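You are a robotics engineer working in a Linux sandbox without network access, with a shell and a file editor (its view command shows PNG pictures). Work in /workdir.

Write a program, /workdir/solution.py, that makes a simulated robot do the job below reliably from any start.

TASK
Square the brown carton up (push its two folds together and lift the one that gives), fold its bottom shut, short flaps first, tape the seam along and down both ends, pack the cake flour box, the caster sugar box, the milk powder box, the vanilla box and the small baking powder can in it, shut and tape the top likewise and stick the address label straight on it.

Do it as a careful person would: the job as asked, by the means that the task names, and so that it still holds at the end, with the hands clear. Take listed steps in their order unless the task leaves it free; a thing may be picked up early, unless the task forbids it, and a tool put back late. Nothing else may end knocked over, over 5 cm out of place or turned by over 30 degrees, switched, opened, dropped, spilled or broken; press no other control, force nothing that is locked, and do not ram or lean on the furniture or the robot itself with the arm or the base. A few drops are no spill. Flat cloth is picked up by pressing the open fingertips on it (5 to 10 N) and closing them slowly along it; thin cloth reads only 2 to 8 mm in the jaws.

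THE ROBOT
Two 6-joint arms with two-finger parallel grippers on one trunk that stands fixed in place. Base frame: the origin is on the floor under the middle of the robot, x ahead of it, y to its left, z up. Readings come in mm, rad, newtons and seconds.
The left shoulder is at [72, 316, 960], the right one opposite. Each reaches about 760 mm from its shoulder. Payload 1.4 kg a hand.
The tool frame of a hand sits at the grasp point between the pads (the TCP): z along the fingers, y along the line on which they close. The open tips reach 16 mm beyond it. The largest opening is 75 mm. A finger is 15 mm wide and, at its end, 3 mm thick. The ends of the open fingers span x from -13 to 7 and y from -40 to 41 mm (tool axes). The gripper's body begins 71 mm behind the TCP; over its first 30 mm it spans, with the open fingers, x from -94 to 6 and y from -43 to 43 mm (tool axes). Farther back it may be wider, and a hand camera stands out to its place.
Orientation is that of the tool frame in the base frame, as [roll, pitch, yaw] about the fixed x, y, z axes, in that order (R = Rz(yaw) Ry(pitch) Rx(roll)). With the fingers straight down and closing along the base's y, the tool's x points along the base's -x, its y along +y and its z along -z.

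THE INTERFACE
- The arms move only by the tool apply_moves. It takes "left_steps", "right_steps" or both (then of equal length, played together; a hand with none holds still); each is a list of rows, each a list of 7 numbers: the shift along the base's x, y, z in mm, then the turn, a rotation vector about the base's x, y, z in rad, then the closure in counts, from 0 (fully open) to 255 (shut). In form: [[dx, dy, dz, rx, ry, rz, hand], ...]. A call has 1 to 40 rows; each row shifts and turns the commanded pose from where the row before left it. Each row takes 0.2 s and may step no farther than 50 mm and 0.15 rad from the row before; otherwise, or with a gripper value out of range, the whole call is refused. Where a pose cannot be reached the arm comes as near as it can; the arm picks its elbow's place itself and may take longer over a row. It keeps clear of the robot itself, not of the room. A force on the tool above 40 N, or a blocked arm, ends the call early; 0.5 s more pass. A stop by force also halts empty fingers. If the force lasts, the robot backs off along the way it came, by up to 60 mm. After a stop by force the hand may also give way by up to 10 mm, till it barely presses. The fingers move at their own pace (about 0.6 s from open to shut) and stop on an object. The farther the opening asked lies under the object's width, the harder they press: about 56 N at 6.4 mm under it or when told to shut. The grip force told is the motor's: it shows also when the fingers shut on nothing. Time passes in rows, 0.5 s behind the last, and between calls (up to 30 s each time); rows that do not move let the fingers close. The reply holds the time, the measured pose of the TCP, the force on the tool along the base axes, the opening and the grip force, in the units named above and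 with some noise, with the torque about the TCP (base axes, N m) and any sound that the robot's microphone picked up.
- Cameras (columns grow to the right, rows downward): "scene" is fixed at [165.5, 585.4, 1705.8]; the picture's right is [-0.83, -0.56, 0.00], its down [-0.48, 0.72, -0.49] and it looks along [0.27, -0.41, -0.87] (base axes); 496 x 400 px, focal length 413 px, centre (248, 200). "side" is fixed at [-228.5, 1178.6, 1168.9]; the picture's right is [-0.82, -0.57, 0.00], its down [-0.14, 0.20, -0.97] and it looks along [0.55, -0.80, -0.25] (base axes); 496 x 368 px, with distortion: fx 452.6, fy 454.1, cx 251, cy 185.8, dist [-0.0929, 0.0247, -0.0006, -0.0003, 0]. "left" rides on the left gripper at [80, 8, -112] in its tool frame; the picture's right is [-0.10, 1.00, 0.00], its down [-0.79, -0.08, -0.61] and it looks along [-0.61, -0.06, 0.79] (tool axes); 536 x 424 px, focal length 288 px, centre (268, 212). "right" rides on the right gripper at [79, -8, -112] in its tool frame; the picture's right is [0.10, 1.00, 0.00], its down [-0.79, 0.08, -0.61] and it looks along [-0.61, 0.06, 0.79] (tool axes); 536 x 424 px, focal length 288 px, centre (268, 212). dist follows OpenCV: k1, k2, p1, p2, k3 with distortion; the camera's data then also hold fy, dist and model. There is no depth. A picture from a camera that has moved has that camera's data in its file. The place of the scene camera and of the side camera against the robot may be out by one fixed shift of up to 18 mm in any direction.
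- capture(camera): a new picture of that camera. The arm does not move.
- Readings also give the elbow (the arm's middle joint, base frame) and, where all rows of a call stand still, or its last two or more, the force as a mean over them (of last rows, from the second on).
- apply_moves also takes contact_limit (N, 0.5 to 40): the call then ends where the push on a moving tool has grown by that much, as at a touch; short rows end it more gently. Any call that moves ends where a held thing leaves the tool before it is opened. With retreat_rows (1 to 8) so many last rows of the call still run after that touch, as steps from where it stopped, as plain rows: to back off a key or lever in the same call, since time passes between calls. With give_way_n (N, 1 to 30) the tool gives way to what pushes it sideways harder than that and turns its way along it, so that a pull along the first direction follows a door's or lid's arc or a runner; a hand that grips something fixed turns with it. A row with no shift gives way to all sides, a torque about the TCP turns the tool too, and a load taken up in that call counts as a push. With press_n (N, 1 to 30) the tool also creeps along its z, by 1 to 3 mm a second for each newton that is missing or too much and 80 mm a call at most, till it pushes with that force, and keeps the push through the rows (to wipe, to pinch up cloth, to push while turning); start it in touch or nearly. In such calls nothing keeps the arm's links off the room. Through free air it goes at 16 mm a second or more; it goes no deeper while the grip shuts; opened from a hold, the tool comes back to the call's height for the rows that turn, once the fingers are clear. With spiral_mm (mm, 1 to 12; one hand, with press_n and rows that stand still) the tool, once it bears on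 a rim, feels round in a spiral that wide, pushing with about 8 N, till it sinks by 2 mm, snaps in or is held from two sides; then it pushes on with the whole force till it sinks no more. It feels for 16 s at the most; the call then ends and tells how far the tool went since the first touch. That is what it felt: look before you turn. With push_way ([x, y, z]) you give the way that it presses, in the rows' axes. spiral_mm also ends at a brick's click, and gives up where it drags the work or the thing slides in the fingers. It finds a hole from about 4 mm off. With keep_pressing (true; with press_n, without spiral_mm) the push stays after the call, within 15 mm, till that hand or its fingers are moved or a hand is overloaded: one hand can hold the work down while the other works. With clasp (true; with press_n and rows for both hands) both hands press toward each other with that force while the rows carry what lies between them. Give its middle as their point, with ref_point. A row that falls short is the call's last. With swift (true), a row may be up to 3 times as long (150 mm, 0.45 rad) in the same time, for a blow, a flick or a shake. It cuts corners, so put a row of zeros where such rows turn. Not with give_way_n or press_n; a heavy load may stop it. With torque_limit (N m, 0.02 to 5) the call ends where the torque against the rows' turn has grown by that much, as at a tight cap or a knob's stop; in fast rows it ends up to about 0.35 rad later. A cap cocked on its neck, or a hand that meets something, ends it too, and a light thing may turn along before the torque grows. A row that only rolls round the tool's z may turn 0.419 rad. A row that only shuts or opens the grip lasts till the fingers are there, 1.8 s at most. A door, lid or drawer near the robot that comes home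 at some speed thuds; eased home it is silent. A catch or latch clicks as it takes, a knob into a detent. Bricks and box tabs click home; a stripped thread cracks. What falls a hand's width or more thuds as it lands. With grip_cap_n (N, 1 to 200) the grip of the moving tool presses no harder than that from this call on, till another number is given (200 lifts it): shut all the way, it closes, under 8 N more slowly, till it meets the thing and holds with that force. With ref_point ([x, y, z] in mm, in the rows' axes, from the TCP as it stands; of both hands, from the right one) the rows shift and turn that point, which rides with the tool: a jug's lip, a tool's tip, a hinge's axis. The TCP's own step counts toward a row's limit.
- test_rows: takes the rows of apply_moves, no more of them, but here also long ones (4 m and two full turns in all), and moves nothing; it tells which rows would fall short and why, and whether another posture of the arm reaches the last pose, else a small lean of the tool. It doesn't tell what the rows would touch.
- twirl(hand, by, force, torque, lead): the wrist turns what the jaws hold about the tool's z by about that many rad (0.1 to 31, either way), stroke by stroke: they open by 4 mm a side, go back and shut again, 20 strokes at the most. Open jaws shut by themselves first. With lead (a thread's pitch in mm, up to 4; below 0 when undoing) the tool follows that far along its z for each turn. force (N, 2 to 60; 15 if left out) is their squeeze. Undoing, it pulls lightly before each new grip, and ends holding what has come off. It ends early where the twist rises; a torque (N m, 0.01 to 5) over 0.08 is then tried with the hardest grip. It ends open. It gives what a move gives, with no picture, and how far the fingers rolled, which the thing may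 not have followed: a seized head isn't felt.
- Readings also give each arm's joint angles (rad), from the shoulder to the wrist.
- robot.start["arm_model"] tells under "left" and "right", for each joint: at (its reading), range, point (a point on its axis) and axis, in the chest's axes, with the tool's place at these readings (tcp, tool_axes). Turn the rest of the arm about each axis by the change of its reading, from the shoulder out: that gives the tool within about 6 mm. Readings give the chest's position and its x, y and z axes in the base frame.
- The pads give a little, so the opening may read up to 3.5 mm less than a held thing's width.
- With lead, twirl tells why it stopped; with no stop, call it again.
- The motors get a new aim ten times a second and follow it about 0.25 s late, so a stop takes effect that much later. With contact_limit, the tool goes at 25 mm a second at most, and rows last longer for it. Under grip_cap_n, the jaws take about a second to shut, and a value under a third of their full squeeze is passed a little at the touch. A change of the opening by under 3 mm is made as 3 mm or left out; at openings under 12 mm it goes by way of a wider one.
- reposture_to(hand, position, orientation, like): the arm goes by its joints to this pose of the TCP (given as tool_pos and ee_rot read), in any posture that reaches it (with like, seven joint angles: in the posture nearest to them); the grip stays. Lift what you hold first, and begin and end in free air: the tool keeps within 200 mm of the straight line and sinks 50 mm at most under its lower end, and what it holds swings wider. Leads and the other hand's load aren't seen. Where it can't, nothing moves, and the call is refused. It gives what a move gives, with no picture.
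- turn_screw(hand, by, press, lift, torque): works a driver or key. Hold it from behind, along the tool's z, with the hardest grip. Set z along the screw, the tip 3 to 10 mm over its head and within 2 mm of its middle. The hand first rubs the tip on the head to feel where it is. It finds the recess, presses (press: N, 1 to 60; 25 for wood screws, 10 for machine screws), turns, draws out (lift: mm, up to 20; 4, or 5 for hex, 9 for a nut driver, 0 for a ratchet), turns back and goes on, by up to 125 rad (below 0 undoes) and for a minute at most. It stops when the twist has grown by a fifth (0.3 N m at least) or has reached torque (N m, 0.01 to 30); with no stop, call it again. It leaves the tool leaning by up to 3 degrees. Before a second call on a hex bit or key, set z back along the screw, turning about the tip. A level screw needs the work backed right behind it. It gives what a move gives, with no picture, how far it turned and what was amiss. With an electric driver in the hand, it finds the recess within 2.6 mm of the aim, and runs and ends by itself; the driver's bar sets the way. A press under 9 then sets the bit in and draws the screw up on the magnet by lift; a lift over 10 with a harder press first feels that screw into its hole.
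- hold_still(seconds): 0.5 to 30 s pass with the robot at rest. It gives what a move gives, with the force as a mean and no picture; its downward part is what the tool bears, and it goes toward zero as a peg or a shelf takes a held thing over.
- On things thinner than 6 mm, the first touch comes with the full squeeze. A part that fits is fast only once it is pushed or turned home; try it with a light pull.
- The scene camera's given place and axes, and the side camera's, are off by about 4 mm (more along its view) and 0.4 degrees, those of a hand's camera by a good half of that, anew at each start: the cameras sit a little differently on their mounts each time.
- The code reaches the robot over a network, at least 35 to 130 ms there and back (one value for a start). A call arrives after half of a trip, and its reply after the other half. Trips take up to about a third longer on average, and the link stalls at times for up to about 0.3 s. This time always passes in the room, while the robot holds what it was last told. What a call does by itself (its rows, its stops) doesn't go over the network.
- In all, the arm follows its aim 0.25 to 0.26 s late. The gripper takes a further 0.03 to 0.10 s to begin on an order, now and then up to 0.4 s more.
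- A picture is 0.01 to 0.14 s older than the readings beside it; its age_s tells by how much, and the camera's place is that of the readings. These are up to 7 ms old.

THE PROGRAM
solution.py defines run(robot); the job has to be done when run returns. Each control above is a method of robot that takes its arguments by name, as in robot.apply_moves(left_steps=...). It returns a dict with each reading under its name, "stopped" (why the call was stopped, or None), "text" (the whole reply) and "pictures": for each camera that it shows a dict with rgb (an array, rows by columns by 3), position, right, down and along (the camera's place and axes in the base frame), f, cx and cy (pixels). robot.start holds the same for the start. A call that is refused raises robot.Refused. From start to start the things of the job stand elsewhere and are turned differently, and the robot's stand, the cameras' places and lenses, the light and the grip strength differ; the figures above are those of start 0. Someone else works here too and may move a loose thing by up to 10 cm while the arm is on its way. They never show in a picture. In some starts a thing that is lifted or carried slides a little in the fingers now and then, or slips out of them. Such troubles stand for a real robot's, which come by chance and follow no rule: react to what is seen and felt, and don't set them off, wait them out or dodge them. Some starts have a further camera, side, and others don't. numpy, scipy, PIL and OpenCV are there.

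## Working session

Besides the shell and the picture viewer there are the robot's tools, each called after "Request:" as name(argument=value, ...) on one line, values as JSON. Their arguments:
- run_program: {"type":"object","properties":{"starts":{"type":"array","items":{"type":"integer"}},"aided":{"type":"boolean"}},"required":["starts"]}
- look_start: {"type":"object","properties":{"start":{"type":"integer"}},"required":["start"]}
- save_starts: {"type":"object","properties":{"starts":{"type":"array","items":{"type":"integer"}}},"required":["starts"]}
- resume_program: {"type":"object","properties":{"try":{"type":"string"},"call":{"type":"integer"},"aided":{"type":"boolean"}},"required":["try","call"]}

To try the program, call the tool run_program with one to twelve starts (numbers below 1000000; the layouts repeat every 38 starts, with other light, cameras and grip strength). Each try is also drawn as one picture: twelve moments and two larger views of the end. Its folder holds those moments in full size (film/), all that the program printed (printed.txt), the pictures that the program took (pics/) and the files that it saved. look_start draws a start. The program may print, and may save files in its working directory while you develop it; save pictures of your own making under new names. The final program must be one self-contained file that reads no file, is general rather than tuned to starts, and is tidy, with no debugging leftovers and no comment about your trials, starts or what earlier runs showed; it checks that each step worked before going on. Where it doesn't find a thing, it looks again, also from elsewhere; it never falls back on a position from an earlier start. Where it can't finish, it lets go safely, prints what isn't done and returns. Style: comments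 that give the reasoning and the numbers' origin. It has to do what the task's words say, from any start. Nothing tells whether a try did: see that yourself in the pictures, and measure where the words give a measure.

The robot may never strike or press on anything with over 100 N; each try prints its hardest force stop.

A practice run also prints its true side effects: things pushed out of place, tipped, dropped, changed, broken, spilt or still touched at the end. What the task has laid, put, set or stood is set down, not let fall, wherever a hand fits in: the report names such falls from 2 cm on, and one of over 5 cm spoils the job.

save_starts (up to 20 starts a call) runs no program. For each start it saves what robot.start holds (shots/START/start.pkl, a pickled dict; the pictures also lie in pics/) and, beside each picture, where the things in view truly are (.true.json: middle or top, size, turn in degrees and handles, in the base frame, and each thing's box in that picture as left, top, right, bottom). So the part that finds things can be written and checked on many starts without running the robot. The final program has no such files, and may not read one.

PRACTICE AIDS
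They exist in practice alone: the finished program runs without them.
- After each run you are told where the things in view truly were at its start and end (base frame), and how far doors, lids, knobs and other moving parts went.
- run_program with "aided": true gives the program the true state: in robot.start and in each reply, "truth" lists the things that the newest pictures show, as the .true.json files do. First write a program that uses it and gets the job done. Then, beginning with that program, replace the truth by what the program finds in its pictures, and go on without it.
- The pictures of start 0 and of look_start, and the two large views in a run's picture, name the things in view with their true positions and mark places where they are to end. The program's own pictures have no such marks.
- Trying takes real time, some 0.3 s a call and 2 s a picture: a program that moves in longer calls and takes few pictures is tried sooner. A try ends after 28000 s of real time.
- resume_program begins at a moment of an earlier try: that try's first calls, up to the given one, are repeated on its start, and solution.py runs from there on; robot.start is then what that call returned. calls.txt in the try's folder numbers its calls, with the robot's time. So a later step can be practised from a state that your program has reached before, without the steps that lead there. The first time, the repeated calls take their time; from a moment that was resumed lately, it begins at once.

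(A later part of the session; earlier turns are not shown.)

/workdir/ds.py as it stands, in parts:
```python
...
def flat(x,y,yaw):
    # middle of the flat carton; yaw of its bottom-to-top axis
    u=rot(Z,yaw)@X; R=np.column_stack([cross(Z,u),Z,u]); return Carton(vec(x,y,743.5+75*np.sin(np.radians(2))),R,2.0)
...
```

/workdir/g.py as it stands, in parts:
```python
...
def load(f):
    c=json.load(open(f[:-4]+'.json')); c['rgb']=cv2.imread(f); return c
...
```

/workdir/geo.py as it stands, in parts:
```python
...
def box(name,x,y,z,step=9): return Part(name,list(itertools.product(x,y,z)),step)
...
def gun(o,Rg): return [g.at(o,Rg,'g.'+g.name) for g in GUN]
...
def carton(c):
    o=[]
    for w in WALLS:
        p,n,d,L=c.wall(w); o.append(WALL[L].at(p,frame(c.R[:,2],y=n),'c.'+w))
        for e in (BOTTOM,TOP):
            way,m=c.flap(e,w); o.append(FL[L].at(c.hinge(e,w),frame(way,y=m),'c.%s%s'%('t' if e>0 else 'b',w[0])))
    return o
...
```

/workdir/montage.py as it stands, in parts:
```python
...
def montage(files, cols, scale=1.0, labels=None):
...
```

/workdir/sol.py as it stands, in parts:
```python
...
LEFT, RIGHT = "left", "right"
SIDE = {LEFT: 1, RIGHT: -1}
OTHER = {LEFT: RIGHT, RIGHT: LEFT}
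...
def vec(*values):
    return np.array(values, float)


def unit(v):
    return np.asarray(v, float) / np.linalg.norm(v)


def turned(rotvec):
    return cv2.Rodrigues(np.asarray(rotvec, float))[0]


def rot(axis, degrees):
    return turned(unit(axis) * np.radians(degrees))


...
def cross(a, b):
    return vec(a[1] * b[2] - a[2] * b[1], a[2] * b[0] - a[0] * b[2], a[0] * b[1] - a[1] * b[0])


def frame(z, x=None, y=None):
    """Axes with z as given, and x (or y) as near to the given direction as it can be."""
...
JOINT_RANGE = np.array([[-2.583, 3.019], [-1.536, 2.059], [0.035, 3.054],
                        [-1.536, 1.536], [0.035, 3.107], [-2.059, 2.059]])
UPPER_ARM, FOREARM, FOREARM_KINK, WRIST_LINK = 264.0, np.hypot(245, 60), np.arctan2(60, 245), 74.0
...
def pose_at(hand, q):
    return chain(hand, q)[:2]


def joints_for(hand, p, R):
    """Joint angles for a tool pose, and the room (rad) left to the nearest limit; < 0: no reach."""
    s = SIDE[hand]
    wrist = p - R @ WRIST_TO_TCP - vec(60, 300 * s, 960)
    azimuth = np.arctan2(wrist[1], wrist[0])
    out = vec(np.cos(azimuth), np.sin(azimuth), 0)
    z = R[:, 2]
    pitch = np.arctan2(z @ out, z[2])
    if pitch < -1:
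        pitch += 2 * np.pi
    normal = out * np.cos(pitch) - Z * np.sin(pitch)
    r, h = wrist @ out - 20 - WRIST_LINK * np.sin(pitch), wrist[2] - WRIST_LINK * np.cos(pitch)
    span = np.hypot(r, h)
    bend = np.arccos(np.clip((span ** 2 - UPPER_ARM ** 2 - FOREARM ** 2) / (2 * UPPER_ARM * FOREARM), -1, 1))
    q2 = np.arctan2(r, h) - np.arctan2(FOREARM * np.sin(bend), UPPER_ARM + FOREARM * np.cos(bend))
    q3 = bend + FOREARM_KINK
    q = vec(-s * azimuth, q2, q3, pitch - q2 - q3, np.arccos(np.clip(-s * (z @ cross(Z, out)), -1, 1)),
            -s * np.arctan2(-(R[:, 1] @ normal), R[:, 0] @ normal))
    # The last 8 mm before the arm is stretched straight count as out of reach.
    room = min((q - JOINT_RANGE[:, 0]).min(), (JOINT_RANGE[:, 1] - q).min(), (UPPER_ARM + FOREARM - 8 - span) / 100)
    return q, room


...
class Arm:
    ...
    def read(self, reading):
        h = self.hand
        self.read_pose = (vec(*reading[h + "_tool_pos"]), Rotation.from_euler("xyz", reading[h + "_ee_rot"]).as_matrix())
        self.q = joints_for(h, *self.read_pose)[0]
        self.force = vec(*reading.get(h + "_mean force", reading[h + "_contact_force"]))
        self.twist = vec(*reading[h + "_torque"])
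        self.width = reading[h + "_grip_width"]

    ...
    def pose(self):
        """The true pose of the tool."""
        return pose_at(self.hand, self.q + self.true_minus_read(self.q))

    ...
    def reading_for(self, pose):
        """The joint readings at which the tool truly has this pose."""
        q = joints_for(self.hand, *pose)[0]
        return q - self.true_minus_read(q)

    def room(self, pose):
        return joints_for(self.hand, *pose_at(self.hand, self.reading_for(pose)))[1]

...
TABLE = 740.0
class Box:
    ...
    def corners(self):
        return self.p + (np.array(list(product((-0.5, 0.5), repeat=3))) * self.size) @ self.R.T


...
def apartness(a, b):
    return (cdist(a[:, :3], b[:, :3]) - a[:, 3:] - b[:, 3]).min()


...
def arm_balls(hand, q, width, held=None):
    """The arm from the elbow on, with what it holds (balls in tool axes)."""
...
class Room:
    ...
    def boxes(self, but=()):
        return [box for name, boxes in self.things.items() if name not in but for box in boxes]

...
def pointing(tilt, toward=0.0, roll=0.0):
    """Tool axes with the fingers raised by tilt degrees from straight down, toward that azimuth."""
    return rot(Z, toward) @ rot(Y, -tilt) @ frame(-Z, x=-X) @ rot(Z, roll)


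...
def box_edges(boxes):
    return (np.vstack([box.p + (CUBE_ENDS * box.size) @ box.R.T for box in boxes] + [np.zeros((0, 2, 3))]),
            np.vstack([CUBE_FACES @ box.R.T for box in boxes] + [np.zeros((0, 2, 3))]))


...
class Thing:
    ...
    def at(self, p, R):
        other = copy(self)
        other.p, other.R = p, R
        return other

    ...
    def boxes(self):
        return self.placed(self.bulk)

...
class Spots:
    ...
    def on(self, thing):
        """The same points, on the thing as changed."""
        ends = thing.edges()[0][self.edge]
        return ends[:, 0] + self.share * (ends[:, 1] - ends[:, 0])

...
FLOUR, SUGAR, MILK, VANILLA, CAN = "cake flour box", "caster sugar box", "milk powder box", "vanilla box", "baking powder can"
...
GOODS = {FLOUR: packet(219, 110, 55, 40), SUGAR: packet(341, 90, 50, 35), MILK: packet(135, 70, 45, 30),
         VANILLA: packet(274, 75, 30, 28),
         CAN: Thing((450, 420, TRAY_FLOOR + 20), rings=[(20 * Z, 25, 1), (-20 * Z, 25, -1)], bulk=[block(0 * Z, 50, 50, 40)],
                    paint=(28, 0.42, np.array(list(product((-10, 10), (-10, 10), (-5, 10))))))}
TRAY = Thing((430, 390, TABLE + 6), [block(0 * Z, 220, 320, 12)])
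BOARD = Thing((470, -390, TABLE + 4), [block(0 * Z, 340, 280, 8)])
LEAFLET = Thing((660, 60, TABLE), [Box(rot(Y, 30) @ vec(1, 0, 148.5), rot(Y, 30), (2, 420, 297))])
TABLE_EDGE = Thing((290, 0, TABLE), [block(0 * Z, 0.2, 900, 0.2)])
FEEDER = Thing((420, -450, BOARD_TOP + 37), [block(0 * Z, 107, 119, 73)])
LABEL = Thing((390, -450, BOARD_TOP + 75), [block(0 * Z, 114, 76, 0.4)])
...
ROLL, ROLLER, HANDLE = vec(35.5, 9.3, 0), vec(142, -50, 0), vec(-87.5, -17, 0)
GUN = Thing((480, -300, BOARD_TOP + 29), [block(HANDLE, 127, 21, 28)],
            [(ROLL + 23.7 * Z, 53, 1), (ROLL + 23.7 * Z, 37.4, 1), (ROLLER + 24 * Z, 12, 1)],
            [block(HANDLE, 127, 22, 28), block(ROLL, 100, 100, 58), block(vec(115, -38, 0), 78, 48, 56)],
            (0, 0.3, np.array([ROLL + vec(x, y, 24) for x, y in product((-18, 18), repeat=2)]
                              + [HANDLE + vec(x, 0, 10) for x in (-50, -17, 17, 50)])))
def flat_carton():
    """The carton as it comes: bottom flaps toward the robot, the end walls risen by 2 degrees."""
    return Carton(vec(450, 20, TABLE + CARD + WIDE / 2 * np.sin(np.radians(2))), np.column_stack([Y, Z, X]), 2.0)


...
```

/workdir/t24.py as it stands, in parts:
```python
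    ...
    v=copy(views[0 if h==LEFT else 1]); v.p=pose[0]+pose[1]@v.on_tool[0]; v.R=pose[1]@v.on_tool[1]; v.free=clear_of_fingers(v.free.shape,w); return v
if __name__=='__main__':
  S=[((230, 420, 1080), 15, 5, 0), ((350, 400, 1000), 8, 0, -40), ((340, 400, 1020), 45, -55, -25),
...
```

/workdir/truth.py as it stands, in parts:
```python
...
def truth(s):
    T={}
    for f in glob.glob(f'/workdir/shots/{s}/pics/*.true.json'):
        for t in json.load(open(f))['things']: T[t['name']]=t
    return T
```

```bash
cd /workdir && cat t26.py ds.py t23.py truth.py mock.py build.py solution.py; python3 -c "
import truth
T=truth.truth(9)
for k,v in T.items(): print(k,{a:b for a,b in v.items() if a not in('name','box')})
"
```

```text
from ds import *
out={}
for s in range(int(sys.argv[1]),38,2):
    st=pickle.load(open(f'shots/{s}/start.pkl','rb')); V=[]; T=TT.truth(s)
    for k,P in st['pictures'].items():
        v=View(P); v.doubt=np.diag(np.repeat([3,.03 if k in SIDE else .008],3)**2.)
        if k in SIDE: v.free=clear_of_fingers(v.free.shape,75)
        if 'dist' in P:
            K=np.array([[P['f'],0,v.centre[0]],[0,P['fy'],v.centre[1]],[0,0,1]]); K2=K.copy(); K2[1,1]=P['f']; v.rgb=cv2.undistort(v.rgb,K,np.array(P['dist']),None,K2)
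        V.append(v)
    cx=T['brown carton']['centre'][0]
    l,q=found(LEAFLET.at(vec(cx+220,60,740),np.eye(3)),SLIDES,V,[],grid(80,200,8),range(-27,28,3),6)
    e,q2=found(TABLE_EDGE.at(vec(cx-170,0,740),np.eye(3)),(10,0,0,0,0,1),V,[],grid(70,0,4),[0],3)
    print(s,'leaf',l.p[:2],'%.0f q%.2f'%(az(l.R[:,0]),q),'edge %.0f q%.2f'%(e.p[0],q2),'carton',cx,'depth %.0f'%(l.p[0]-e.p[0])); out[s]=(l,e)
pickle.dump(out,open(f'v/lay{sys.argv[1]}.pkl','wb'))
import sys,glob,pickle,os,time,copy
sys.path.insert(0,'/workdir')
import numpy as np
np.set_printoptions(precision=1,suppress=True,linewidth=190)
from sol import *
import truth as TT
STARTS=[0,1,2,4,5,6,10,16,18,29,32,36]
def raw(s,run='067'):
    st=pickle.load(open(f'/workdir/shots/{s%38}/start.pkl','rb'))
    arms={h:Arm(h,st) for h in SIDE}
    views=[pickle.load(open(f,'rb')) for f in sorted(glob.glob(f'/workdir/runs/{run}_start{s}/view_*.pkl'))[:16]]
    return arms,views
def cal(s):
    f=f'/workdir/v/cal{s}.pkl'
    if not os.path.exists(f):
        c=Calibration(*raw(s)); c.solve(); pickle.dump(c,open(f,'wb'))
    return pickle.load(open(f,'rb'))
def tr(s):
    T=TT.truth(s%38); T.update(pickle.load(open(f'/workdir/runs/067_start{s}/touch.pkl','rb'))[1]); return T
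def touches(s,arms):
    o=[]
    for h,z,q,F in pickle.load(open(f'/workdir/runs/067_start{s}/touch.pkl','rb'))[0]:
        if z==-12:
            a=copy(arms[h]); a.q=q; a.push=-5*Z; o.append(min(a.point(vec(x,y,16))[2] for x in (-13,7) for y in (-3,3))-746.7)
    return np.array(o)
def ortho(v,z,x0,x1,y0,y1,res=1.0):
    xs=np.arange(x1,x0,-res); ys=np.arange(y1,y0,-res); P=np.stack([*np.meshgrid(xs,ys,indexing='ij'),np.full((len(xs),len(ys)),z)],-1)
    uv=v.project(P).astype(np.float32); im=cv2.remap(v.rgb,uv[...,0],uv[...,1],cv2.INTER_CUBIC); ok=cv2.remap(v.free.astype(np.uint8),uv[...,0],uv[...,1],cv2.INTER_NEAREST)>0
    ok&=((P-v.p)@v.R[:,2])>0
    return im*ok[...,None],ok
def save(ims,cols,scale=1,f='/workdir/v/a.png'):
    from montage import montage
    cv2.imwrite(f,montage([np.ascontiguousarray(i[...,::-1]) for i in ims],cols,scale))
def draw(v,things,others=[],scale=1,crop=None):
    im=cv2.resize(v.rgb,None,fx=scale,fy=scale,interpolation=cv2.INTER_CUBIC)
    for t in things:
        w,px,n=Spots(t,5).seen(v,others)
        if len(w):
            off,st=nearest_edges(v,px,n,1.2); q=st*np.exp(-.5*(off/1.2)**2)
            for p,k in zip(px,q): cv2.circle(im,tuple(int(x) for x in (p+.5)*scale),1,(0,255,0) if k>.3 else (255,0,0),-1)
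    return im[:int(300*scale)][::-1,::-1]
def flat(x,y,yaw):
    # middle of the flat carton; yaw of its bottom-to-top axis
    u=rot(Z,yaw)@X; R=np.column_stack([cross(Z,u),Z,u]); return Carton(vec(x,y,743.5+75*np.sin(np.radians(2))),R,2.0)
def az(v): return np.degrees(np.arctan2(v[1],v[0]))
class Par(Thing):
    def __init__(s,f,dims,p,R):
        Thing.__init__(s,p,*f(*dims)); s.R=R; s.f=f; s.dims=np.array(dims,float)
    def changed(s,by):
        by=np.pad(by,(0,6+len(s.dims)-len(by))); return Par(s.f,s.dims+by[6:],s.p+by[:3],turned(np.radians(by[3:6]))@s.R)
def zoom(v,things,p,half=110,scale=3.,others=[]):
    im=draw(v,things,others,scale)[::-1,::-1]; u,w=(v.project(p)*scale).astype(int); h=int(half*scale); im=np.pad(im,((2*h,2*h),(2*h,2*h),(0,0)))
    return im[w+h+h//4:w+3*h-h//4,u+h:u+3*h][::-1,::-1]
from ds import *
for s in (STARTS if len(sys.argv)<2 else map(int,sys.argv[1:])):
    c=cal(s); T=TT.truth(s); t=time.time(); th={}; Q={}
    for v in c.views: v.colour_maps={}
    L,R=c.views[::2],c.views[1::2]
    for n,k,V,g,tu in [('carton',flat_carton(),c.views[6:12],grid(160,200,8),range(-36,37,3)),('leaflet',LEAFLET,c.views[4:10],grid(160,160,8),range(-27,28,3)),('board',BOARD,R,grid(130,130,8),range(-24,25,3))]+[(n,k,L,grid(260,260,8),range(0,180,10) if n!=CAN else [0]) for n,k in GOODS.items()]+[('tray',TRAY,L,grid(170,170,8),range(0,180,4))]:
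        th[n],Q[n]=found(k,UNLEVELLED,V,bulk_of(th,n),g,tu,3)
    print(s,'%.0fs'%(time.time()-t),' '.join('%s %.2f'%(n[:4],q) for n,q in Q.items()))
    for n,k in th.items(): k.p[2]=dict(GOODS,carton=flat_carton(),leaflet=LEAFLET,board=BOARD,tray=TRAY)[n].p[2]
    t0=touches(s,c.arms); c.refine(th,[n for n in th if n not in('tray',CAN)])
    tn=lambda n:'small '+n if n==CAN else {'board':'tape board','tray':'white goods tray'}.get(n,n)
    print('   ',t0,'->',touches(s,c.arms),'%.0fs'%(time.time()-t),*[(vec(*T[tn(n)]['centre'])-k.p)[:2] for n,k in th.items() if tn(n) in T],(vec(*T['brown carton']['centre'])-th['carton'].wall(FRONT)[0])[:2])
    for v in c.views:
        for a in ('gradients','edge_maps'): v.__dict__.pop(a,None)
        v.colour_maps={}
    pickle.dump((c,th),open(f'v/ref{s}.pkl','wb'))
import json,glob
def truth(s):
    T={}
    for f in glob.glob(f'/workdir/shots/{s}/pics/*.true.json'):
        for t in json.load(open(f))['things']: T[t['name']]=t
    return T
# dry run of solution.py: the arms go exactly where they are aimed; catches reach and python errors
import sys,os,pickle,runpy,traceback,time
sys.path.insert(0,'/workdir')
import dev,sol,numpy as np
from sol import *
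st=pickle.load(open('/workdir/shots/36/start.pkl','rb'))
import truth; TR=list(truth.truth(36).values())
l=truth.truth(36)['address label']; TR.append(dict(name='red tape gun',centre=vec(*l['centre'][:2],777)+rot(Z,l['yaw']+90)@vec(89,147,0),yaw=l['yaw']+90))
class Fake:
    start={k:v for k,v in st.items() if not k.endswith('tool_pos')}
    def capture(s,camera): return dict(st,truth=TR,text='')
    def hold_still(s,**k): return dict(text="")
def send(self,rows,**k):
    for h in rows:
        a=self.arm[h]; a.q=a.reading_for(a.aim); a.read_pose=pose_at(h,a.q); a.width=75*(1-a.grip/255); PATH.append((h,a.aim,a.width))
    ROWS.append(len(rows[h]))
    return True
PATH=[]; ROWS=[]
def ct(r,g,*a,**k): print(k.get('tag')); r.room.things['carton']=g.boxes(); return g
dev.carton_truth=ct; dev.see=lambda r,g,tag='',**k:ct(r,g,tag=tag)
sol.Robot.send=send
_f=sol.Robot.follow
def follow(self,paths,*a,**k):
    worst={}
    for i in range(len(next(iter(paths.values())))):
        B={h:(arm.balls(joints_for(h,*paths[h][i][:2])[0]) if h in paths else arm.balls()) for h,arm in self.arm.items()}
        for h in paths:
            for n,b in self.room.things.items(): worst[h[0]+'|'+n]=min(worst.get(h[0]+'|'+n,99),gaps(B[h],b).min())
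        worst['l|r']=min(worst.get('l|r',99),apartness(B[LEFT],B[RIGHT]))
    w={k:round(v) for k,v in worst.items() if v<(12 if 'carton' not in k else 5)}
    if w: print('   near',sys._getframe(1).f_code.co_name,sys._getframe(1).f_lineno,w)
    return _f(self,paths,*a,**k)
sol.Robot.follow=follow
os.makedirs('/tmp/mock',exist_ok=True); os.chdir('/tmp/mock'); out=sys.stdout; t=time.time()
try: runpy.run_path('/workdir/solution.py')['run'](Fake()); print('MOCK OK calls',len(ROWS),'robot s',round(sum(ROWS)*.2+len(ROWS)*.6),'cpu',round(time.time()-t,1),file=out)
except Exception: print(''.join(traceback.format_exc().splitlines(True)[-14:]),file=out)
if len(sys.argv)>1: print(open('log.txt').read(),file=out)
import glob,sys
src='\n\n'.join(open(f).read().rstrip('\n')+'\n' for f in sorted(glob.glob('/workdir/src/*.py')))
open('/workdir/sol.py','w').write(src)
if len(sys.argv)>1: open('/workdir/solution.py','w').write(src)
import sys; sys.path.insert(0,'/workdir')
from dev import *
def run(robot):
    sys.stdout=open('log.txt','w',buffering=1)
    r=Robot(Link(robot)); T={t['name']:t for t in robot.start['truth']}
    cal=survey(r); print('miss',np.median(cal.miss),len(cal.miss))
    for h in SIDE: print(h,np.degrees(r.arm[h].offset))
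    import glob
    for f in glob.glob('view_*.pkl'): T.update(pickle.load(open(f,'rb')).truth)
    c=T['brown carton']; Rc=rot(Z,c['yaw']+90); m=vec(*c['centre']); rec=[]
    for tilt,du in ((20,0),(0,-20)):
        P={h:(m*[1,1,0]+Rc@vec(du,70 if h==LEFT else -140,747),pointing(tilt+(12 if m[0]>500 else 0),-SIDE[h]*35)) for h in SIDE}
        at=lambda h,z:(P[h][0]+z*Z-P[h][1]@vec(7,0,16),P[h][1])
        for h in SIDE:
            a=r.arm[h]; a.grip=SHUT
            try:
                r.travel({h:at(h,60)}); r.settle(h,tries=1); r.line(h,*at(h,25),speed=60,wait=1)
                for z in (-6,-12):
                    r.line(h,*at(h,z),speed=40,wait=2); low=min(a.point(vec(x,y,16))[2] for x in (-13,7) for y in (-3,3))
                    print(h,tilt,z,'tip',a.point(vec(7,0,16)),'low %.1f'%low,a.force); rec.append((h,z,a.q,a.force))
                r.line(h,*at(h,80)); r.travel({h:(vec(300,SIDE[h]*380,1000),pointing(20,0))})
            except Trouble as e: print(e)
    pickle.dump((rec,T),open('touch.pkl','wb'))
cake flour box {'centre': [444.0, 370.0, 764.0], 'size': [110.0, 55.0, 40.0], 'yaw': 179.0, 'tilt': 0, 'foot_top_z': [744.0, 784.0]}
brown carton inside {'top': [451.0, 145.0, 818.0], 'size': [208.0, 138.0], 'yaw': -115.0}
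caster sugar box {'centre': [445.0, 455.0, 761.0], 'size': [90.0, 50.0, 35.0], 'yaw': 179.0, 'tilt': 0, 'foot_top_z': [744.0, 779.0]}
milk powder box {'centre': [491.0, 531.0, 759.0], 'size': [70.0, 45.0, 30.0], 'yaw': 179.0, 'tilt': 0, 'foot_top_z': [744.0, 774.0]}
vanilla box {'centre': [487.0, 599.0, 758.0], 'size': [75.0, 30.0, 28.0], 'yaw': 179.0, 'tilt': 0, 'foot_top_z': [744.0, 772.0]}
small baking powder can {'centre': [389.0, 566.0, 764.0], 'size': [50.0, 50.0, 40.0], 'yaw': 179.0, 'tilt': 0, 'foot_top_z': [744.0, 784.0]}
address label {'centre': [453.0, -401.0, 823.0], 'size': [76.0, 114.0, 0.0], 'yaw': -79.0, 'tilt': 0, 'foot_top_z': [822.0, 824.0]}
label feeder {'centre': [478.0, -396.0, 785.0], 'size': [120.0, 118.0, 75.0], 'yaw': -79.0, 'tilt': 0, 'foot_top_z': [748.0, 823.0]}
tape board {'centre': [522.0, -314.0, 744.0], 'size': [280.0, 340.0, 8.0], 'yaw': -79.0, 'tilt': 0, 'foot_top_z': [740.0, 748.0]}
red tape gun {'centre': [512.0, -239.0, 777.0], 'size': [307.0, 125.0, 58.0], 'yaw': 11.0, 'tilt': 0, 'foot_top_z': [748.0, 806.0], 'handles': [[423.0, -274.0, 777.0]]}
white goods tray {'centre': [446.0, 480.0, 746.0], 'size': [220.0, 320.0, 12.0], 'yaw': 179.0, 'tilt': 0, 'foot_top_z': [740.0, 752.0]}
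brown carton right top flap {'centre': [489.0, -78.0, 744.0], 'handles': [[516.0, -90.0, 744.0]], 'moves': 'turns', 'axis': [-0.43, -0.9, 0.03], 'pivot': [455.0, -61.0, 744.0], 'now': -0.0, 'shut_open': [90.0, 0.0]}
brown carton right wall {'centre': [412.0, -42.0, 744.0], 'moves': 'turns', 'axis': [-0.9, 0.43, 0.0], 'pivot': [444.0, 26.0, 743.0], 'now': 2.0, 'shut_open': [90.0, 0.0]}
brown carton right bottom flap {'centre': [336.0, -5.0, 744.0], 'handles': [[319.0, 29.0, 744.0]], 'moves': 'turns', 'axis': [0.43, 0.9, -0.03], 'pivot': [370.0, -22.0, 744.0], 'now': -0.0, 'shut_open': [90.0, 0.0]}
brown carton back wall {'centre': [427.0, -10.0, 751.0], 'moves': 'turns', 'axis': [-0.9, 0.43, 0.0], 'pivot': [381.0, -109.0, 749.0], 'now': 178.0, 'shut_open': [90.0, 0.0]}
brown carton back top flap {'centre': [508.0, -48.0, 751.0], 'handles': [[535.0, -60.0, 751.0]], 'moves': 'turns', 'axis': [0.43, 0.9, 0.0], 'pivot': [473.0, -31.0, 751.0], 'now': 0.0, 'shut_open': [90.0, 0.0]}
```

View /workdir/start0/pics/000_scene.png

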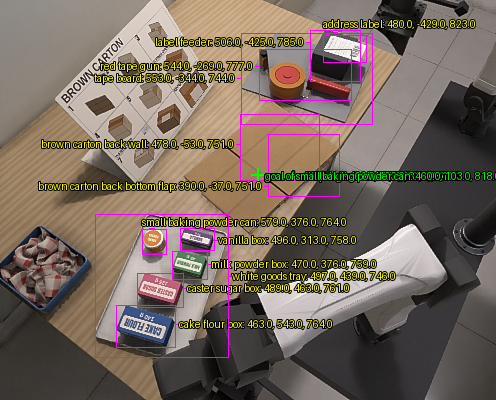

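```bash
cd /workdir && python3 build.py && python3 - <<'E'
import re
s=open('t26.py').read()
s=s.replace("cx=T['brown carton']['centre'][0]","cx=T['brown carton']['centre'][0] if 'brown carton' in T else T['brown carton inside']['top'][0]")
open('t26.py','w').write(s)
E
export OPENBLAS_NUM_THREADS=1; time python3 t26.py 1
```

```text
1 leaf [556.7  79.6] -1 q0.57 edge 184 q0.45 carton 369.0 depth 372
3 leaf [637.8  97. ] 2 q0.65 edge 286 q0.68 carton 447.0 depth 352
5 leaf [680.1  53.8] 1 q0.65 edge 288 q0.70 carton 459.0 depth 392
7 leaf [677.2 135.4] -8 q0.57 edge 232 q0.40 carton 445.0 depth 445
9 leaf [653.4 124.5] 4 q0.59 edge 280 q0.61 carton 451.0 depth 374
11 leaf [642.  103.4] 9 q0.63 edge 232 q0.52 carton 413.0 depth 410
13 leaf [706.3 -71.7] 4 q0.67 edge 287 q0.78 carton 495.0 depth 420
15 leaf [623.  162.3] 16 q0.55 edge 233 q0.70 carton 400.0 depth 390
17 leaf [687.2 201. ] -3 q0.57 edge 281 q0.61 carton 502.0 depth 406
19 leaf [700.2  77.9] -2 q0.63 edge 290 q0.72 carton 452.0 depth 410
21 leaf [689.8  59.2] -8 q0.51 edge 341 q0.63 carton 507.0 depth 349
23 leaf [701.2 142.8] 3 q0.68 edge 287 q0.57 carton 450.0 depth 415
25 leaf [662.6  83.2] -16 q0.56 edge 230 q0.48 carton 463.0 depth 433
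27 leaf [642.2 104. ] 5 q0.65 edge 242 q0.54 carton 462.0 depth 400
29 leaf [664.7   1.8] 0 q0.65 edge 236 q0.63 carton 398.0 depth 429
31 leaf [587.4 -11. ] 1 q0.55 edge 174 q0.47 carton 379.0 depth 413
33 leaf [605.1 194. ] 4 q0.63 edge 237 q0.44 carton 411.0 depth 368
35 leaf [595.6 -33.7] 6 q0.62 edge 213 q0.46 carton 437.0 depth 383
37 leaf [692.7 186.3] 3 q0.64 edge 339 q0.71 carton 530.0 depth 353
real	0m22.713s
user	0m22.354s
sys	0m0.228s
```

```bash
cd /workdir && cat > lay.py <<'E'
from ds import *
LE={**pickle.load(open('/workdir/v/lay0.pkl','rb')),**pickle.load(open('/workdir/v/lay1.pkl','rb'))}
def layout(s):
    T=TT.truth(s); th={}; l,e=LE[s]
    th['leaflet']=LEAFLET.at(l.p,l.R); th['edge']=TABLE_EDGE.at(e.p,np.eye(3))
    i=T.get('brown carton'); 
    if i: m,yaw=vec(*i['centre']),i['yaw']
    else:
        i=T['brown carton inside']; yaw=i['yaw']; m=vec(*i['top'])-rot(Z,yaw+90)@vec(-44.5,0,0)
    u=rot(Z,yaw+90)@X; m=m-75*cross(Z,u); th['carton']=flat(m[0],m[1],yaw+90)
    l=T['address label']; p,G=vec(*l['centre'][:2],0),rot(Z,l['yaw']+90)
    for n,k,o in (('label',LABEL,(0,0)),('feeder',FEEDER,(30.5,0)),('gun',GUN,(89,147)),('board',BOARD,(85,72))): th[n]=k.at(p+G@vec(*o,k.p[2]),G)
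    for n,k in GOODS.items():
        t=T.get('small '+n if n==CAN else n)
        if t: th[n]=k.at(vec(*t['centre']),rot(Z,t['yaw']))
    t=T['white goods tray']; th['tray']=TRAY.at(vec(*t['centre']),rot(Z,t['yaw']))
    return th
def plot(th,size=(300,220),extra=[]):
    im=np.full((size[1],size[0],3),255,np.uint8); k=size[0]/1400
    px=lambda p:np.int32(np.column_stack([size[0]/2-k*p[:,1],size[1]-k*p[:,0]]))
    for n,t in list(th.items())+extra:
        col={'c':(40,100,170),'l':(0,0,0),'g':(0,0,255),'e':(0,160,0)}.get(n[0],(160,100,0))
        for b in t.boxes(): cv2.polylines(im,[cv2.convexHull(px(b.corners()))],True,col,1)
    for h in (300,-300): cv2.circle(im,tuple(int(v) for v in px(np.array([[60,h,0.]]))[0]),int(525*k),(200,200,200),1)
    return im
if __name__=='__main__':
    from montage import montage
    ims=[]
    for s in range(38):
        im=plot(layout(s)); cv2.putText(im,str(s),(4,16),0,.55,(0,0,0),1); ims.append(im)
    cv2.imwrite('v/a.png',montage(ims,6,1))
E
python3 lay.py
```

```text
Traceback (most recent call last):
  File "/workdir/lay.py", line 30, in <module>
    im=plot(layout(s)); cv2.putText(im,str(s),(4,16),0,.55,(0,0,0),1); ims.append(im)
            ~~~~~~^^^
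  File "/workdir/lay.py", line 16, in layout
    t=T['white goods tray']; th['tray']=TRAY.at(vec(*t['centre']),rot(Z,t['yaw']))
      ~^^^^^^^^^^^^^^^^^^^^
KeyError: 'white goods tray'
```

```bash
cd /workdir && python3 - <<'E'
import truth
for s in range(38):
    T=truth.truth(s); print(s,[n for n in ('white goods tray','cake flour box','caster sugar box','milk powder box','vanilla box','small baking powder can','address label','brown carton') if n not in T],end='; ')
E
sed -i "s/    t=T\['white goods tray'\]; th\['tray'\]=TRAY.at(vec(\*t\['centre'\]),rot(Z,t\['yaw'\]))/    t=T.get('white goods tray') or dict(T['cake flour box'],centre=[*np.mean([th[n].p[:2] for n in GOODS if n in th],0),746]); th['tray']=TRAY.at(vec(*t['centre']),rot(Z,t['yaw']))/" lay.py && python3 lay.py
```

```text
0 []; 1 []; 2 []; 3 []; 4 []; 5 ['white goods tray']; 6 ['white goods tray']; 7 []; 8 []; 9 ['brown carton']; 10 ['white goods tray']; 11 []; 12 []; 13 ['white goods tray']; 14 ['white goods tray']; 15 ['white goods tray']; 16 []; 17 ['white goods tray']; 18 []; 19 []; 20 []; 21 []; 22 []; 23 ['white goods tray']; 24 []; 25 ['white goods tray']; 26 []; 27 []; 28 []; 29 []; 30 []; 31 []; 32 ['white goods tray']; 33 []; 34 []; 35 []; 36 ['white goods tray']; 37 []; 
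```

View /workdir/v/a.png

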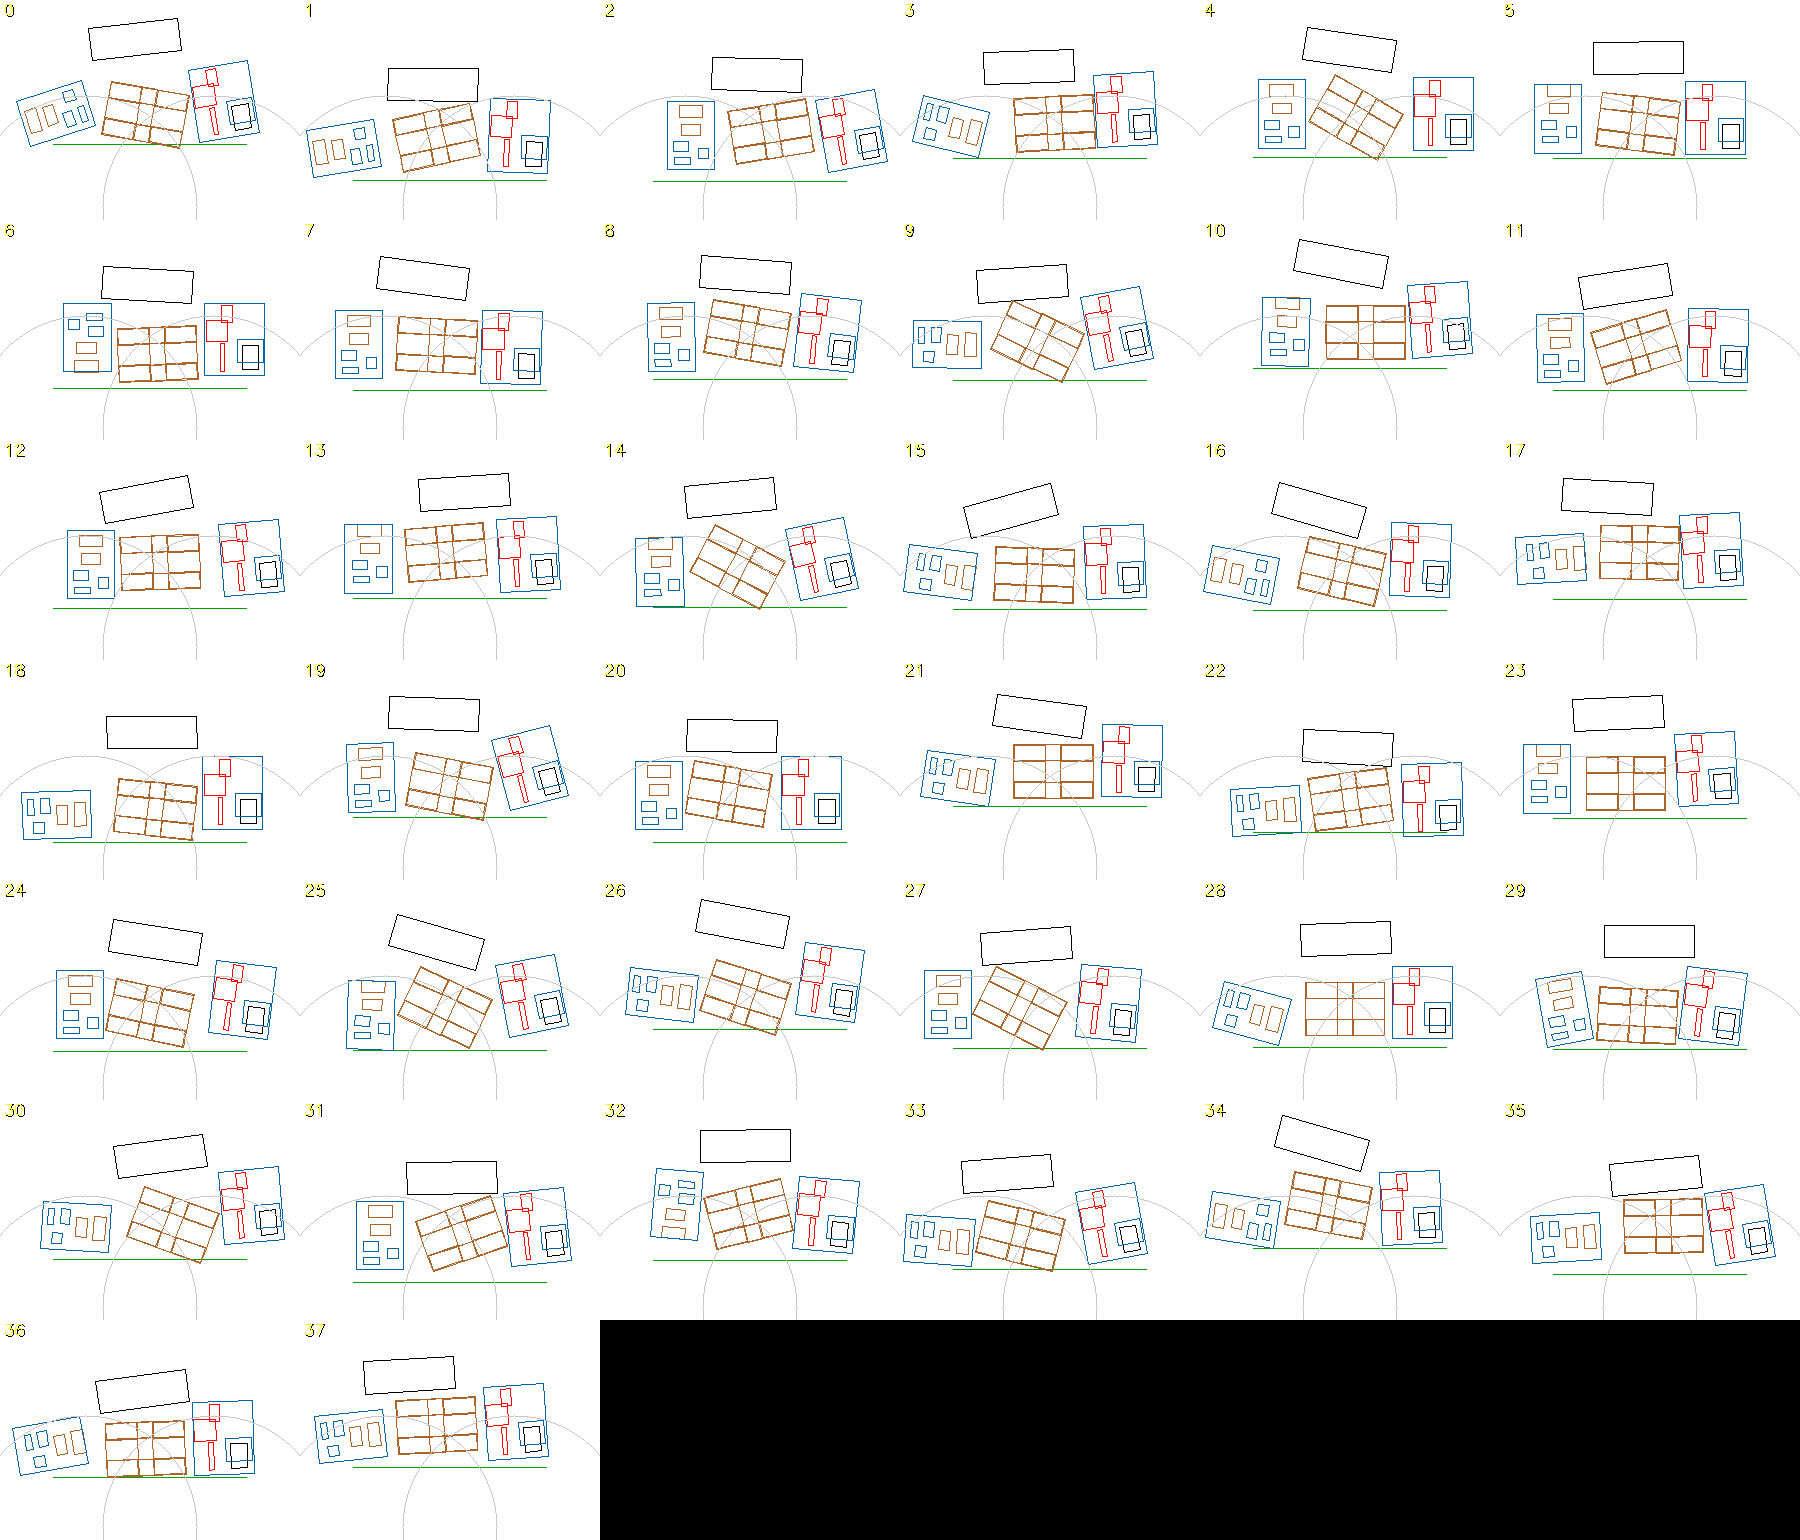

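```bash
cd /workdir && mkdir -p old && cp -r src old/src_v1 && mv t[0-9]*.py t_cal.py ba*.p* big*.pkl boxfit.py sid*.p* kfit*.py kin.py g.py gshape.py lib0.py geo.py rect.py old/ 2>/dev/null; cp sol.py old/sol_v1.py; cp dev.py old/dev_v1.py; mv ex.py ex2.py mock.py old/
cat > src/d_carton.py <<'E'
# ----------------------------------------------------------------------------------------------
# The carton: four walls round a parallelogram, and eight flaps. Sizes as measured in pictures.
# ----------------------------------------------------------------------------------------------
LONG, WIDE, HIGH, FLAP, CARD = 220.0, 150.0, 101.0, 75.0, 3.5
UP, DOWN = 1, -1
NEAR, FAR = "near", "far"
WALLS = (LEFT, RIGHT, NEAR, FAR)
OUTWARD = {LEFT: 1, RIGHT: -1, NEAR: 1, FAR: -1}
OPPOSITE = {**OTHER, NEAR: FAR, FAR: NEAR}
FLAPS = list(product((UP, DOWN), WALLS))


class Carton(Thing):
    """Middle p, and axes R: along the seam to the left, toward the robot, and up to the end being worked on.

    skew is the angle by which the end walls have risen from flat (90 degrees: square), and flaps
    holds how far each (end, wall) flap is folded in (90 degrees: shut).
    """

    def __init__(self, p, R, skew=90.0, flaps=None):
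        self.p, self.R, self.skew, self.flaps = p, R, skew, flaps or dict.fromkeys(FLAPS, 0.0)

    along = property(lambda self: unit(self.R[:, 0] * [1, 1, 0]))
    away = property(lambda self: cross(self.along, Z))
    top = property(lambda self: self.p + (HIGH / 2 + CARD) * Z)

    def changed(self, by):
        """As for any thing; further figures change the skew and then the flaps' angles."""
        by = np.pad(by, (0, 15 - len(by)))
        return Carton(self.p + by[:3], turned(np.radians(by[3:6])) @ self.R, self.skew + by[6],
                      {key: self.flaps[key] + more for key, more in zip(FLAPS, by[7:])})

    def folded(self, **angles):
        """With the named upper flaps at these angles."""
        return Carton(self.p, self.R, self.skew, {**self.flaps, **{(UP, wall): angle for wall, angle in angles.items()}})

    def put(self, x, y, heading):
        """Slid to this place, with the seam at this azimuth."""
        return self.at(vec(x, y, self.p[2]), rot(Z, heading - azimuth(self.along)) @ self.R)

    def resting(self, gap=0.0):
        """Raised or lowered till its lowest corner is this far over the table."""
        return self.at(self.p + (TABLE + gap - min(box.corners()[:, 2].min() for box in self.boxes())) * Z, self.R)

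    def ends_swapped(self):
        """The same carton, with its sides named as after half a turn about the upright."""
        return Carton(self.p, self.R * [-1, -1, 1], self.skew, {(end, wall): self.flaps[end, OPPOSITE[wall]] for end, wall in FLAPS})

    def faces_swapped(self):
        """The same carton, with its sides named as after half a turn about the seam."""
        return Carton(self.p, self.R * [1, -1, -1], 180 - self.skew,
                      {(end, wall): self.flaps[-end, wall if wall in SIDE else OPPOSITE[wall]] for end, wall in FLAPS})

    def wall(self, name):
        """The middle of a wall's inner face, its outward normal, its direction and its width."""
        (along, toward, up), s = self.R.T, OUTWARD[name]
        across = toward * sind(self.skew) + along * cosd(self.skew)
        if name in SIDE:
            return self.p + s * LONG / 2 * along, s * cross(across, up), across, WIDE
        return self.p + s * WIDE / 2 * across, s * toward, along, LONG

    def flap(self, wall, angle=None, end=UP):
        """The middle of a flap's crease, the way from there to its free edge, and its outward normal."""
        angle = self.flaps[end, wall] if angle is None else angle
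        (middle, out, _, _), up = self.wall(wall), end * self.R[:, 2]
        # The short flaps' creases lie one card's thickness farther in, so that the long ones shut over them.
        crease = middle + (HIGH / 2 - CARD * (wall in SIDE)) * up
        return crease, up * cosd(angle) - out * sind(angle), out * cosd(angle) + up * sind(angle)

    def boxes(self):
        """The flaps in the order of FLAPS, then the walls."""
        panels = []
        for end, wall in FLAPS:
            crease, way, normal = self.flap(wall, end=end)
            width = WIDE - 2 * CARD if wall in SIDE else LONG
            panels.append(Box(crease + FLAP / 2 * way + CARD / 2 * normal, frame(way, y=normal), (width, CARD, FLAP)))
        for middle, out, _, width in map(self.wall, WALLS):
            panels.append(Box(middle + CARD / 2 * out, frame(self.R[:, 2], y=out), (width, CARD, HIGH)))
        return panels

    solids = boxes

    def edges(self):
        return box_edges(self.boxes())
E
python3 - <<'E'
s=open('src/a_base.py').read()
s=s.replace('''def turned(rotvec):''','''def sind(degrees):
    return np.sin(np.radians(degrees))


def cosd(degrees):
    return np.cos(np.radians(degrees))


def azimuth(v):
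    return np.degrees(np.arctan2(v[1], v[0]))


def turned(rotvec):''')
s=s.replace('''def joints_for(hand, p, R):
    """Joint angles for a tool pose, and the room (rad) left to the nearest limit; < 0: no reach."""''','''def joints_for(hand, p, R, offset=0.0):
    """Joint angles for a tool pose, and the room (rad) from their readings to the nearest limit; < 0: no reach."""''')
s=s.replace('''    room = min((q - JOINT_RANGE[:, 0]).min(), (JOINT_RANGE[:, 1] - q).min(), (UPPER_ARM + FOREARM - 8 - span) / 100)
    return q, room''','''    stretch = (UPPER_ARM + FOREARM - 8 - span) / 100
    return q, min((q - offset - JOINT_RANGE[:, 0]).min(), (JOINT_RANGE[:, 1] - q + offset).min(), stretch)''')
open('src/a_base.py','w').write(s)
s=open('src/b_robot.py').read()
s=s.replace('''        return joints_for(self.hand, *pose_at(self.hand, self.reading_for(pose)))[1]''','''        return joints_for(self.hand, *pose[:2], self.offset)[1]''')
open('src/b_robot.py','w').write(s)
s=open('src/e_things.py').read()
s=s.replace("np.column_stack([Y, Z, X]), 2.0)","np.column_stack([Y, -Z, -X]), 2.0)").replace("np.sin(np.radians(2))","sind(2)")
open('src/e_things.py','w').write(s)
E
cat > src/f_poses.py <<'E'
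# ----------------------------------------------------------------------------------------------
# How the hands meet the things. The angles keep the gripper's body and camera off the flaps.
# ----------------------------------------------------------------------------------------------
TIP = vec(-3, 0, 16)       # the middle of the shut fingers' end
TIP_CORNERS = np.array(list(product((-13, 7), (-3, 3), (16.0,))))
TOE = vec(7, 0, 16)        # the end of the fingers' straight side
SOLE = vec(-57, 0, -17)    # the middle of their sloping side, which is 110 mm long


def with_point(p, R, point=TIP):
    """The pose that puts a point of the tool at p."""
    return p - R @ point, R


def touching(p, normal, R):
    """The pose in which the shut fingers' foremost corner meets, at p, a face with this normal."""
    return with_point(p, R, TIP_CORNERS[np.argmin(TIP_CORNERS @ (normal @ R))])


def shifted(pose, by):
    return pose[0] + by, pose[1]


def backed(pose, by):
    return shifted(pose, -by * pose[1][:, 2])


def leaning(hand, along, lean, tilt):
    """Fingers down and closing along a line, their tips leant inward along it and tilted away from the robot."""
    away = cross(along, Z)
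    return rot(along, -tilt) @ rot(away, -SIDE[hand] * lean) @ pointing(0, azimuth(away))


def short_flap_push(carton, hand, angle, tilt, gap=0.0):
    """The fingertip on a short flap, 56 mm from the crease; the hand rights itself as it goes into the carton."""
    crease, way, normal = carton.flap(hand, angle)
    R = leaning(hand, carton.along, np.interp(angle, (-25, 0, 90, 150, 170), (42, 36, 24, 2, -8)), np.interp(angle, (45, 120), (tilt, 10)))
    return with_point(crease + 56 * way + (CARD + gap) * normal - 20 * carton.away, R, TIP - 3 * SIDE[hand] * Y)


def short_flap_splay(carton, hand, angle, tilt, gap=0.0):
    """The fingertip on a short flap's inner face."""
    crease, way, normal = carton.flap(hand, angle)
    R = leaning(hand, carton.along, np.interp(angle, (-110, 0), (20, -8)), tilt)
    return touching(crease + 56 * way - gap * normal - 15 * (hand == RIGHT) * carton.away, -normal, R)


def flap_pinch(carton, wall, angle, lean, aside, out, bend=0.0):
    """The left jaws round a long flap, aside of its middle and so far out from its crease, leant from its left end."""
    crease, way, normal = carton.flap(wall, angle)
    inward, along = -way * cosd(bend) - normal * sind(bend), carton.R[:, 0]
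    return (crease + out * way + CARD / 2 * normal + aside * along,
            frame(inward * cosd(lean) - along * sind(lean), x=along * cosd(lean) + inward * sind(lean)))


def from_the_end(hand, along, lean):
    """Fingers closing across the seam, leant in from the hand's own end of it."""
    return frame(-Z * cosd(lean) - SIDE[hand] * along * sind(lean), x=SIDE[hand] * along)


def sole_down(p, toe_way, lean):
    """The sloping side laid level at p, the tips toward toe_way: a press 110 mm long."""
    return with_point(p, rot(toe_way, -lean) @ frame(toe_way * sind(37) - Z * cosd(37), x=toe_way), SOLE)


def astride(carton, height, lean):
    """The left fingertips to either side of the seam, 25 mm from its left end."""
    return with_point(carton.top + 85 * carton.along + height * Z, from_the_end(LEFT, carton.along, lean), TOE)


def holding(thing, hold):
    """The tool's pose when it has a thing there; hold is the thing's pose in tool axes."""
    R = thing.R @ hold[1].T
    return thing.p - R @ hold[0], R


def hold_of(thing, pose):
    return pose[1].T @ (thing.p - pose[0]), pose[1].T @ thing.R


def gun_grasp(gun):
    """The handle taken close behind the roll, where the gun droops least, with the camera toward the roller."""
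    return gun.p + gun.R @ vec(-42, HANDLE[1], -6), frame(-gun.R[:, 2], x=gun.R[:, 0])


def gun_pivot_grasp(gun):
    """The handle taken the other way round, as the wrist's range allows it where the gun lies."""
    return gun.p + gun.R @ vec(-72, HANDLE[1], 0), gun.R @ pointing(10)


def gun_on(carton, along, height, rake, aside=0.0):
    """The gun with its roller's middle at this place over the seam; with a rake of 0 it points straight down."""
    ahead = -Z * cosd(rake) - carton.along * sind(rake)
    R = np.column_stack([ahead, cross(carton.R[:, 1], ahead), carton.R[:, 1]])
    return GUN.at(carton.top + along * carton.along + height * Z + aside * carton.away - R @ ROLLER, R)


def end_clasp(hand, p, along, gap, tilt):
    """A fingertip on an end wall, on the line through p."""
    s = SIDE[hand]
    return touching(p + s * (LONG / 2 + CARD + gap) * along, s * along, rot(Z, -s * 12) @ leaning(hand, along, 38, tilt))
E
python3 build.py; python3 - <<'E'
from sol import *
# compare gun frame with the old one
c=Carton(vec(430,20,865.5),np.column_stack([Y,-X,Z])).put(430,20,115); g=gun_on(c,0,10,-35)
t=c.along;psi=-35;a=-Z*cosd(psi)-t*sind(psi); b=-t*cosd(psi)+Z*sind(psi); print(np.round(g.R,2),np.round(np.column_stack([a,b,cross(a,b)]),2))
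print(np.round(gun_pivot_grasp(GUN)[1],2),np.round(frame(-Z*cosd(10)+X*sind(10),y=Y),2),np.round(gun_grasp(GUN)[1],2),np.round(frame(-Z,y=-Y),2))
E
```

```text
[[-0.24  0.35 -0.91]
 [ 0.52 -0.74 -0.42]
 [-0.82 -0.57  0.  ]] [[-0.24  0.35 -0.91]
 [ 0.52 -0.74 -0.42]
 [-0.82 -0.57  0.  ]]
[[-0.98  0.    0.17]
 [ 0.    1.    0.  ]
 [-0.17  0.   -0.98]] [[-0.98  0.    0.17]
 [ 0.    1.    0.  ]
 [-0.17  0.   -0.98]] [[ 1.  0. -0.]
 [ 0. -1. -0.]
 [-0.  0. -1.]] [[ 1.  0. -0.]
 [ 0. -1. -0.]
 [ 0.  0. -1.]]
```

```bash
cd /workdir && cat > maps.py <<'E'
from sol import *
import sys
C0=Carton(vec(430,20,865.5),np.column_stack([Y,-X,Z]))
hold=hold_of(GUN,gun_grasp(GUN))
def rm(h,poses): return min(joints_for(h,*P[:2])[1] for P in poses)
def ap(a,b): return apartness(arm_balls(LEFT,joints_for(LEFT,*a[:2])[0],20),arm_balls(RIGHT,joints_for(RIGHT,*b[:2])[0],20))
S={}
S['shortL']=lambda c:max(rm(LEFT,[short_flap_push(c,LEFT,a,t) for a in (0,45,90,120,166)]) for t in (10,22,34))
S['shortR']=lambda c:max(rm(RIGHT,[short_flap_push(c,RIGHT,a,t) for a in (0,45,90,120,166)]) for t in (10,22,34,44))
S['near']=lambda c:rm(LEFT,[flap_pinch(c,NEAR,a,76,98,55) for a in (0,25,50,72)]+[backed(flap_pinch(c,NEAR,a,76,98,55),55) for a in (0,42)])
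S['far']=lambda c:rm(LEFT,[flap_pinch(c,FAR,a,79,98,55) for a in (0,25,50)]+[backed(flap_pinch(c,FAR,a,79,98,55),55) for a in (0,30)])
S['flatten']=lambda c:max(rm(LEFT,[sole_down(c.top+55*c.along+z*Z,rot(Z,t)@c.away,15) for z in (0,88)]) for t in (0,15,25))
S['astride']=lambda c:rm(LEFT,[astride(c,z,35) for z in (0,70)])
S['strip']=lambda c:rm(RIGHT,[holding(gun_on(c,*k),hold) for k in ((-150,-51,-35),(-125,-15,-35),(-132,23,-15),(-100,25,5),(95,11,10),(85,112,-20))])
S['holdR']=lambda c:rm(RIGHT,[sole_down(c.top+31*c.away+z*Z,rot(Z,88)@c.away,10) for z in (-6,95)])
def table(S,z,lim=.06):
  for n,f in S.items():
    print(n,end=': ')
    for x in (380,410,440,470):
        print('x',x,end=' ')
        for y in (-80,0,80,160):
            ok=[a for a in range(60,150,5) if f(C0.at(vec(x,y,z),C0.R).put(x,y,a))>lim]
            print('%3d-%3d'%(ok[0],ok[-1]) if ok else '   -   ',end=' ')
    print()
if __name__=='__main__':
  for z in (865.5,794): print('z',z); table(S,z)
E
python3 maps.py | column -t
```

```text
bash: column: command not found
Exception ignored on flushing sys.stdout:
BrokenPipeError: [Errno 32] Broken pipe
```

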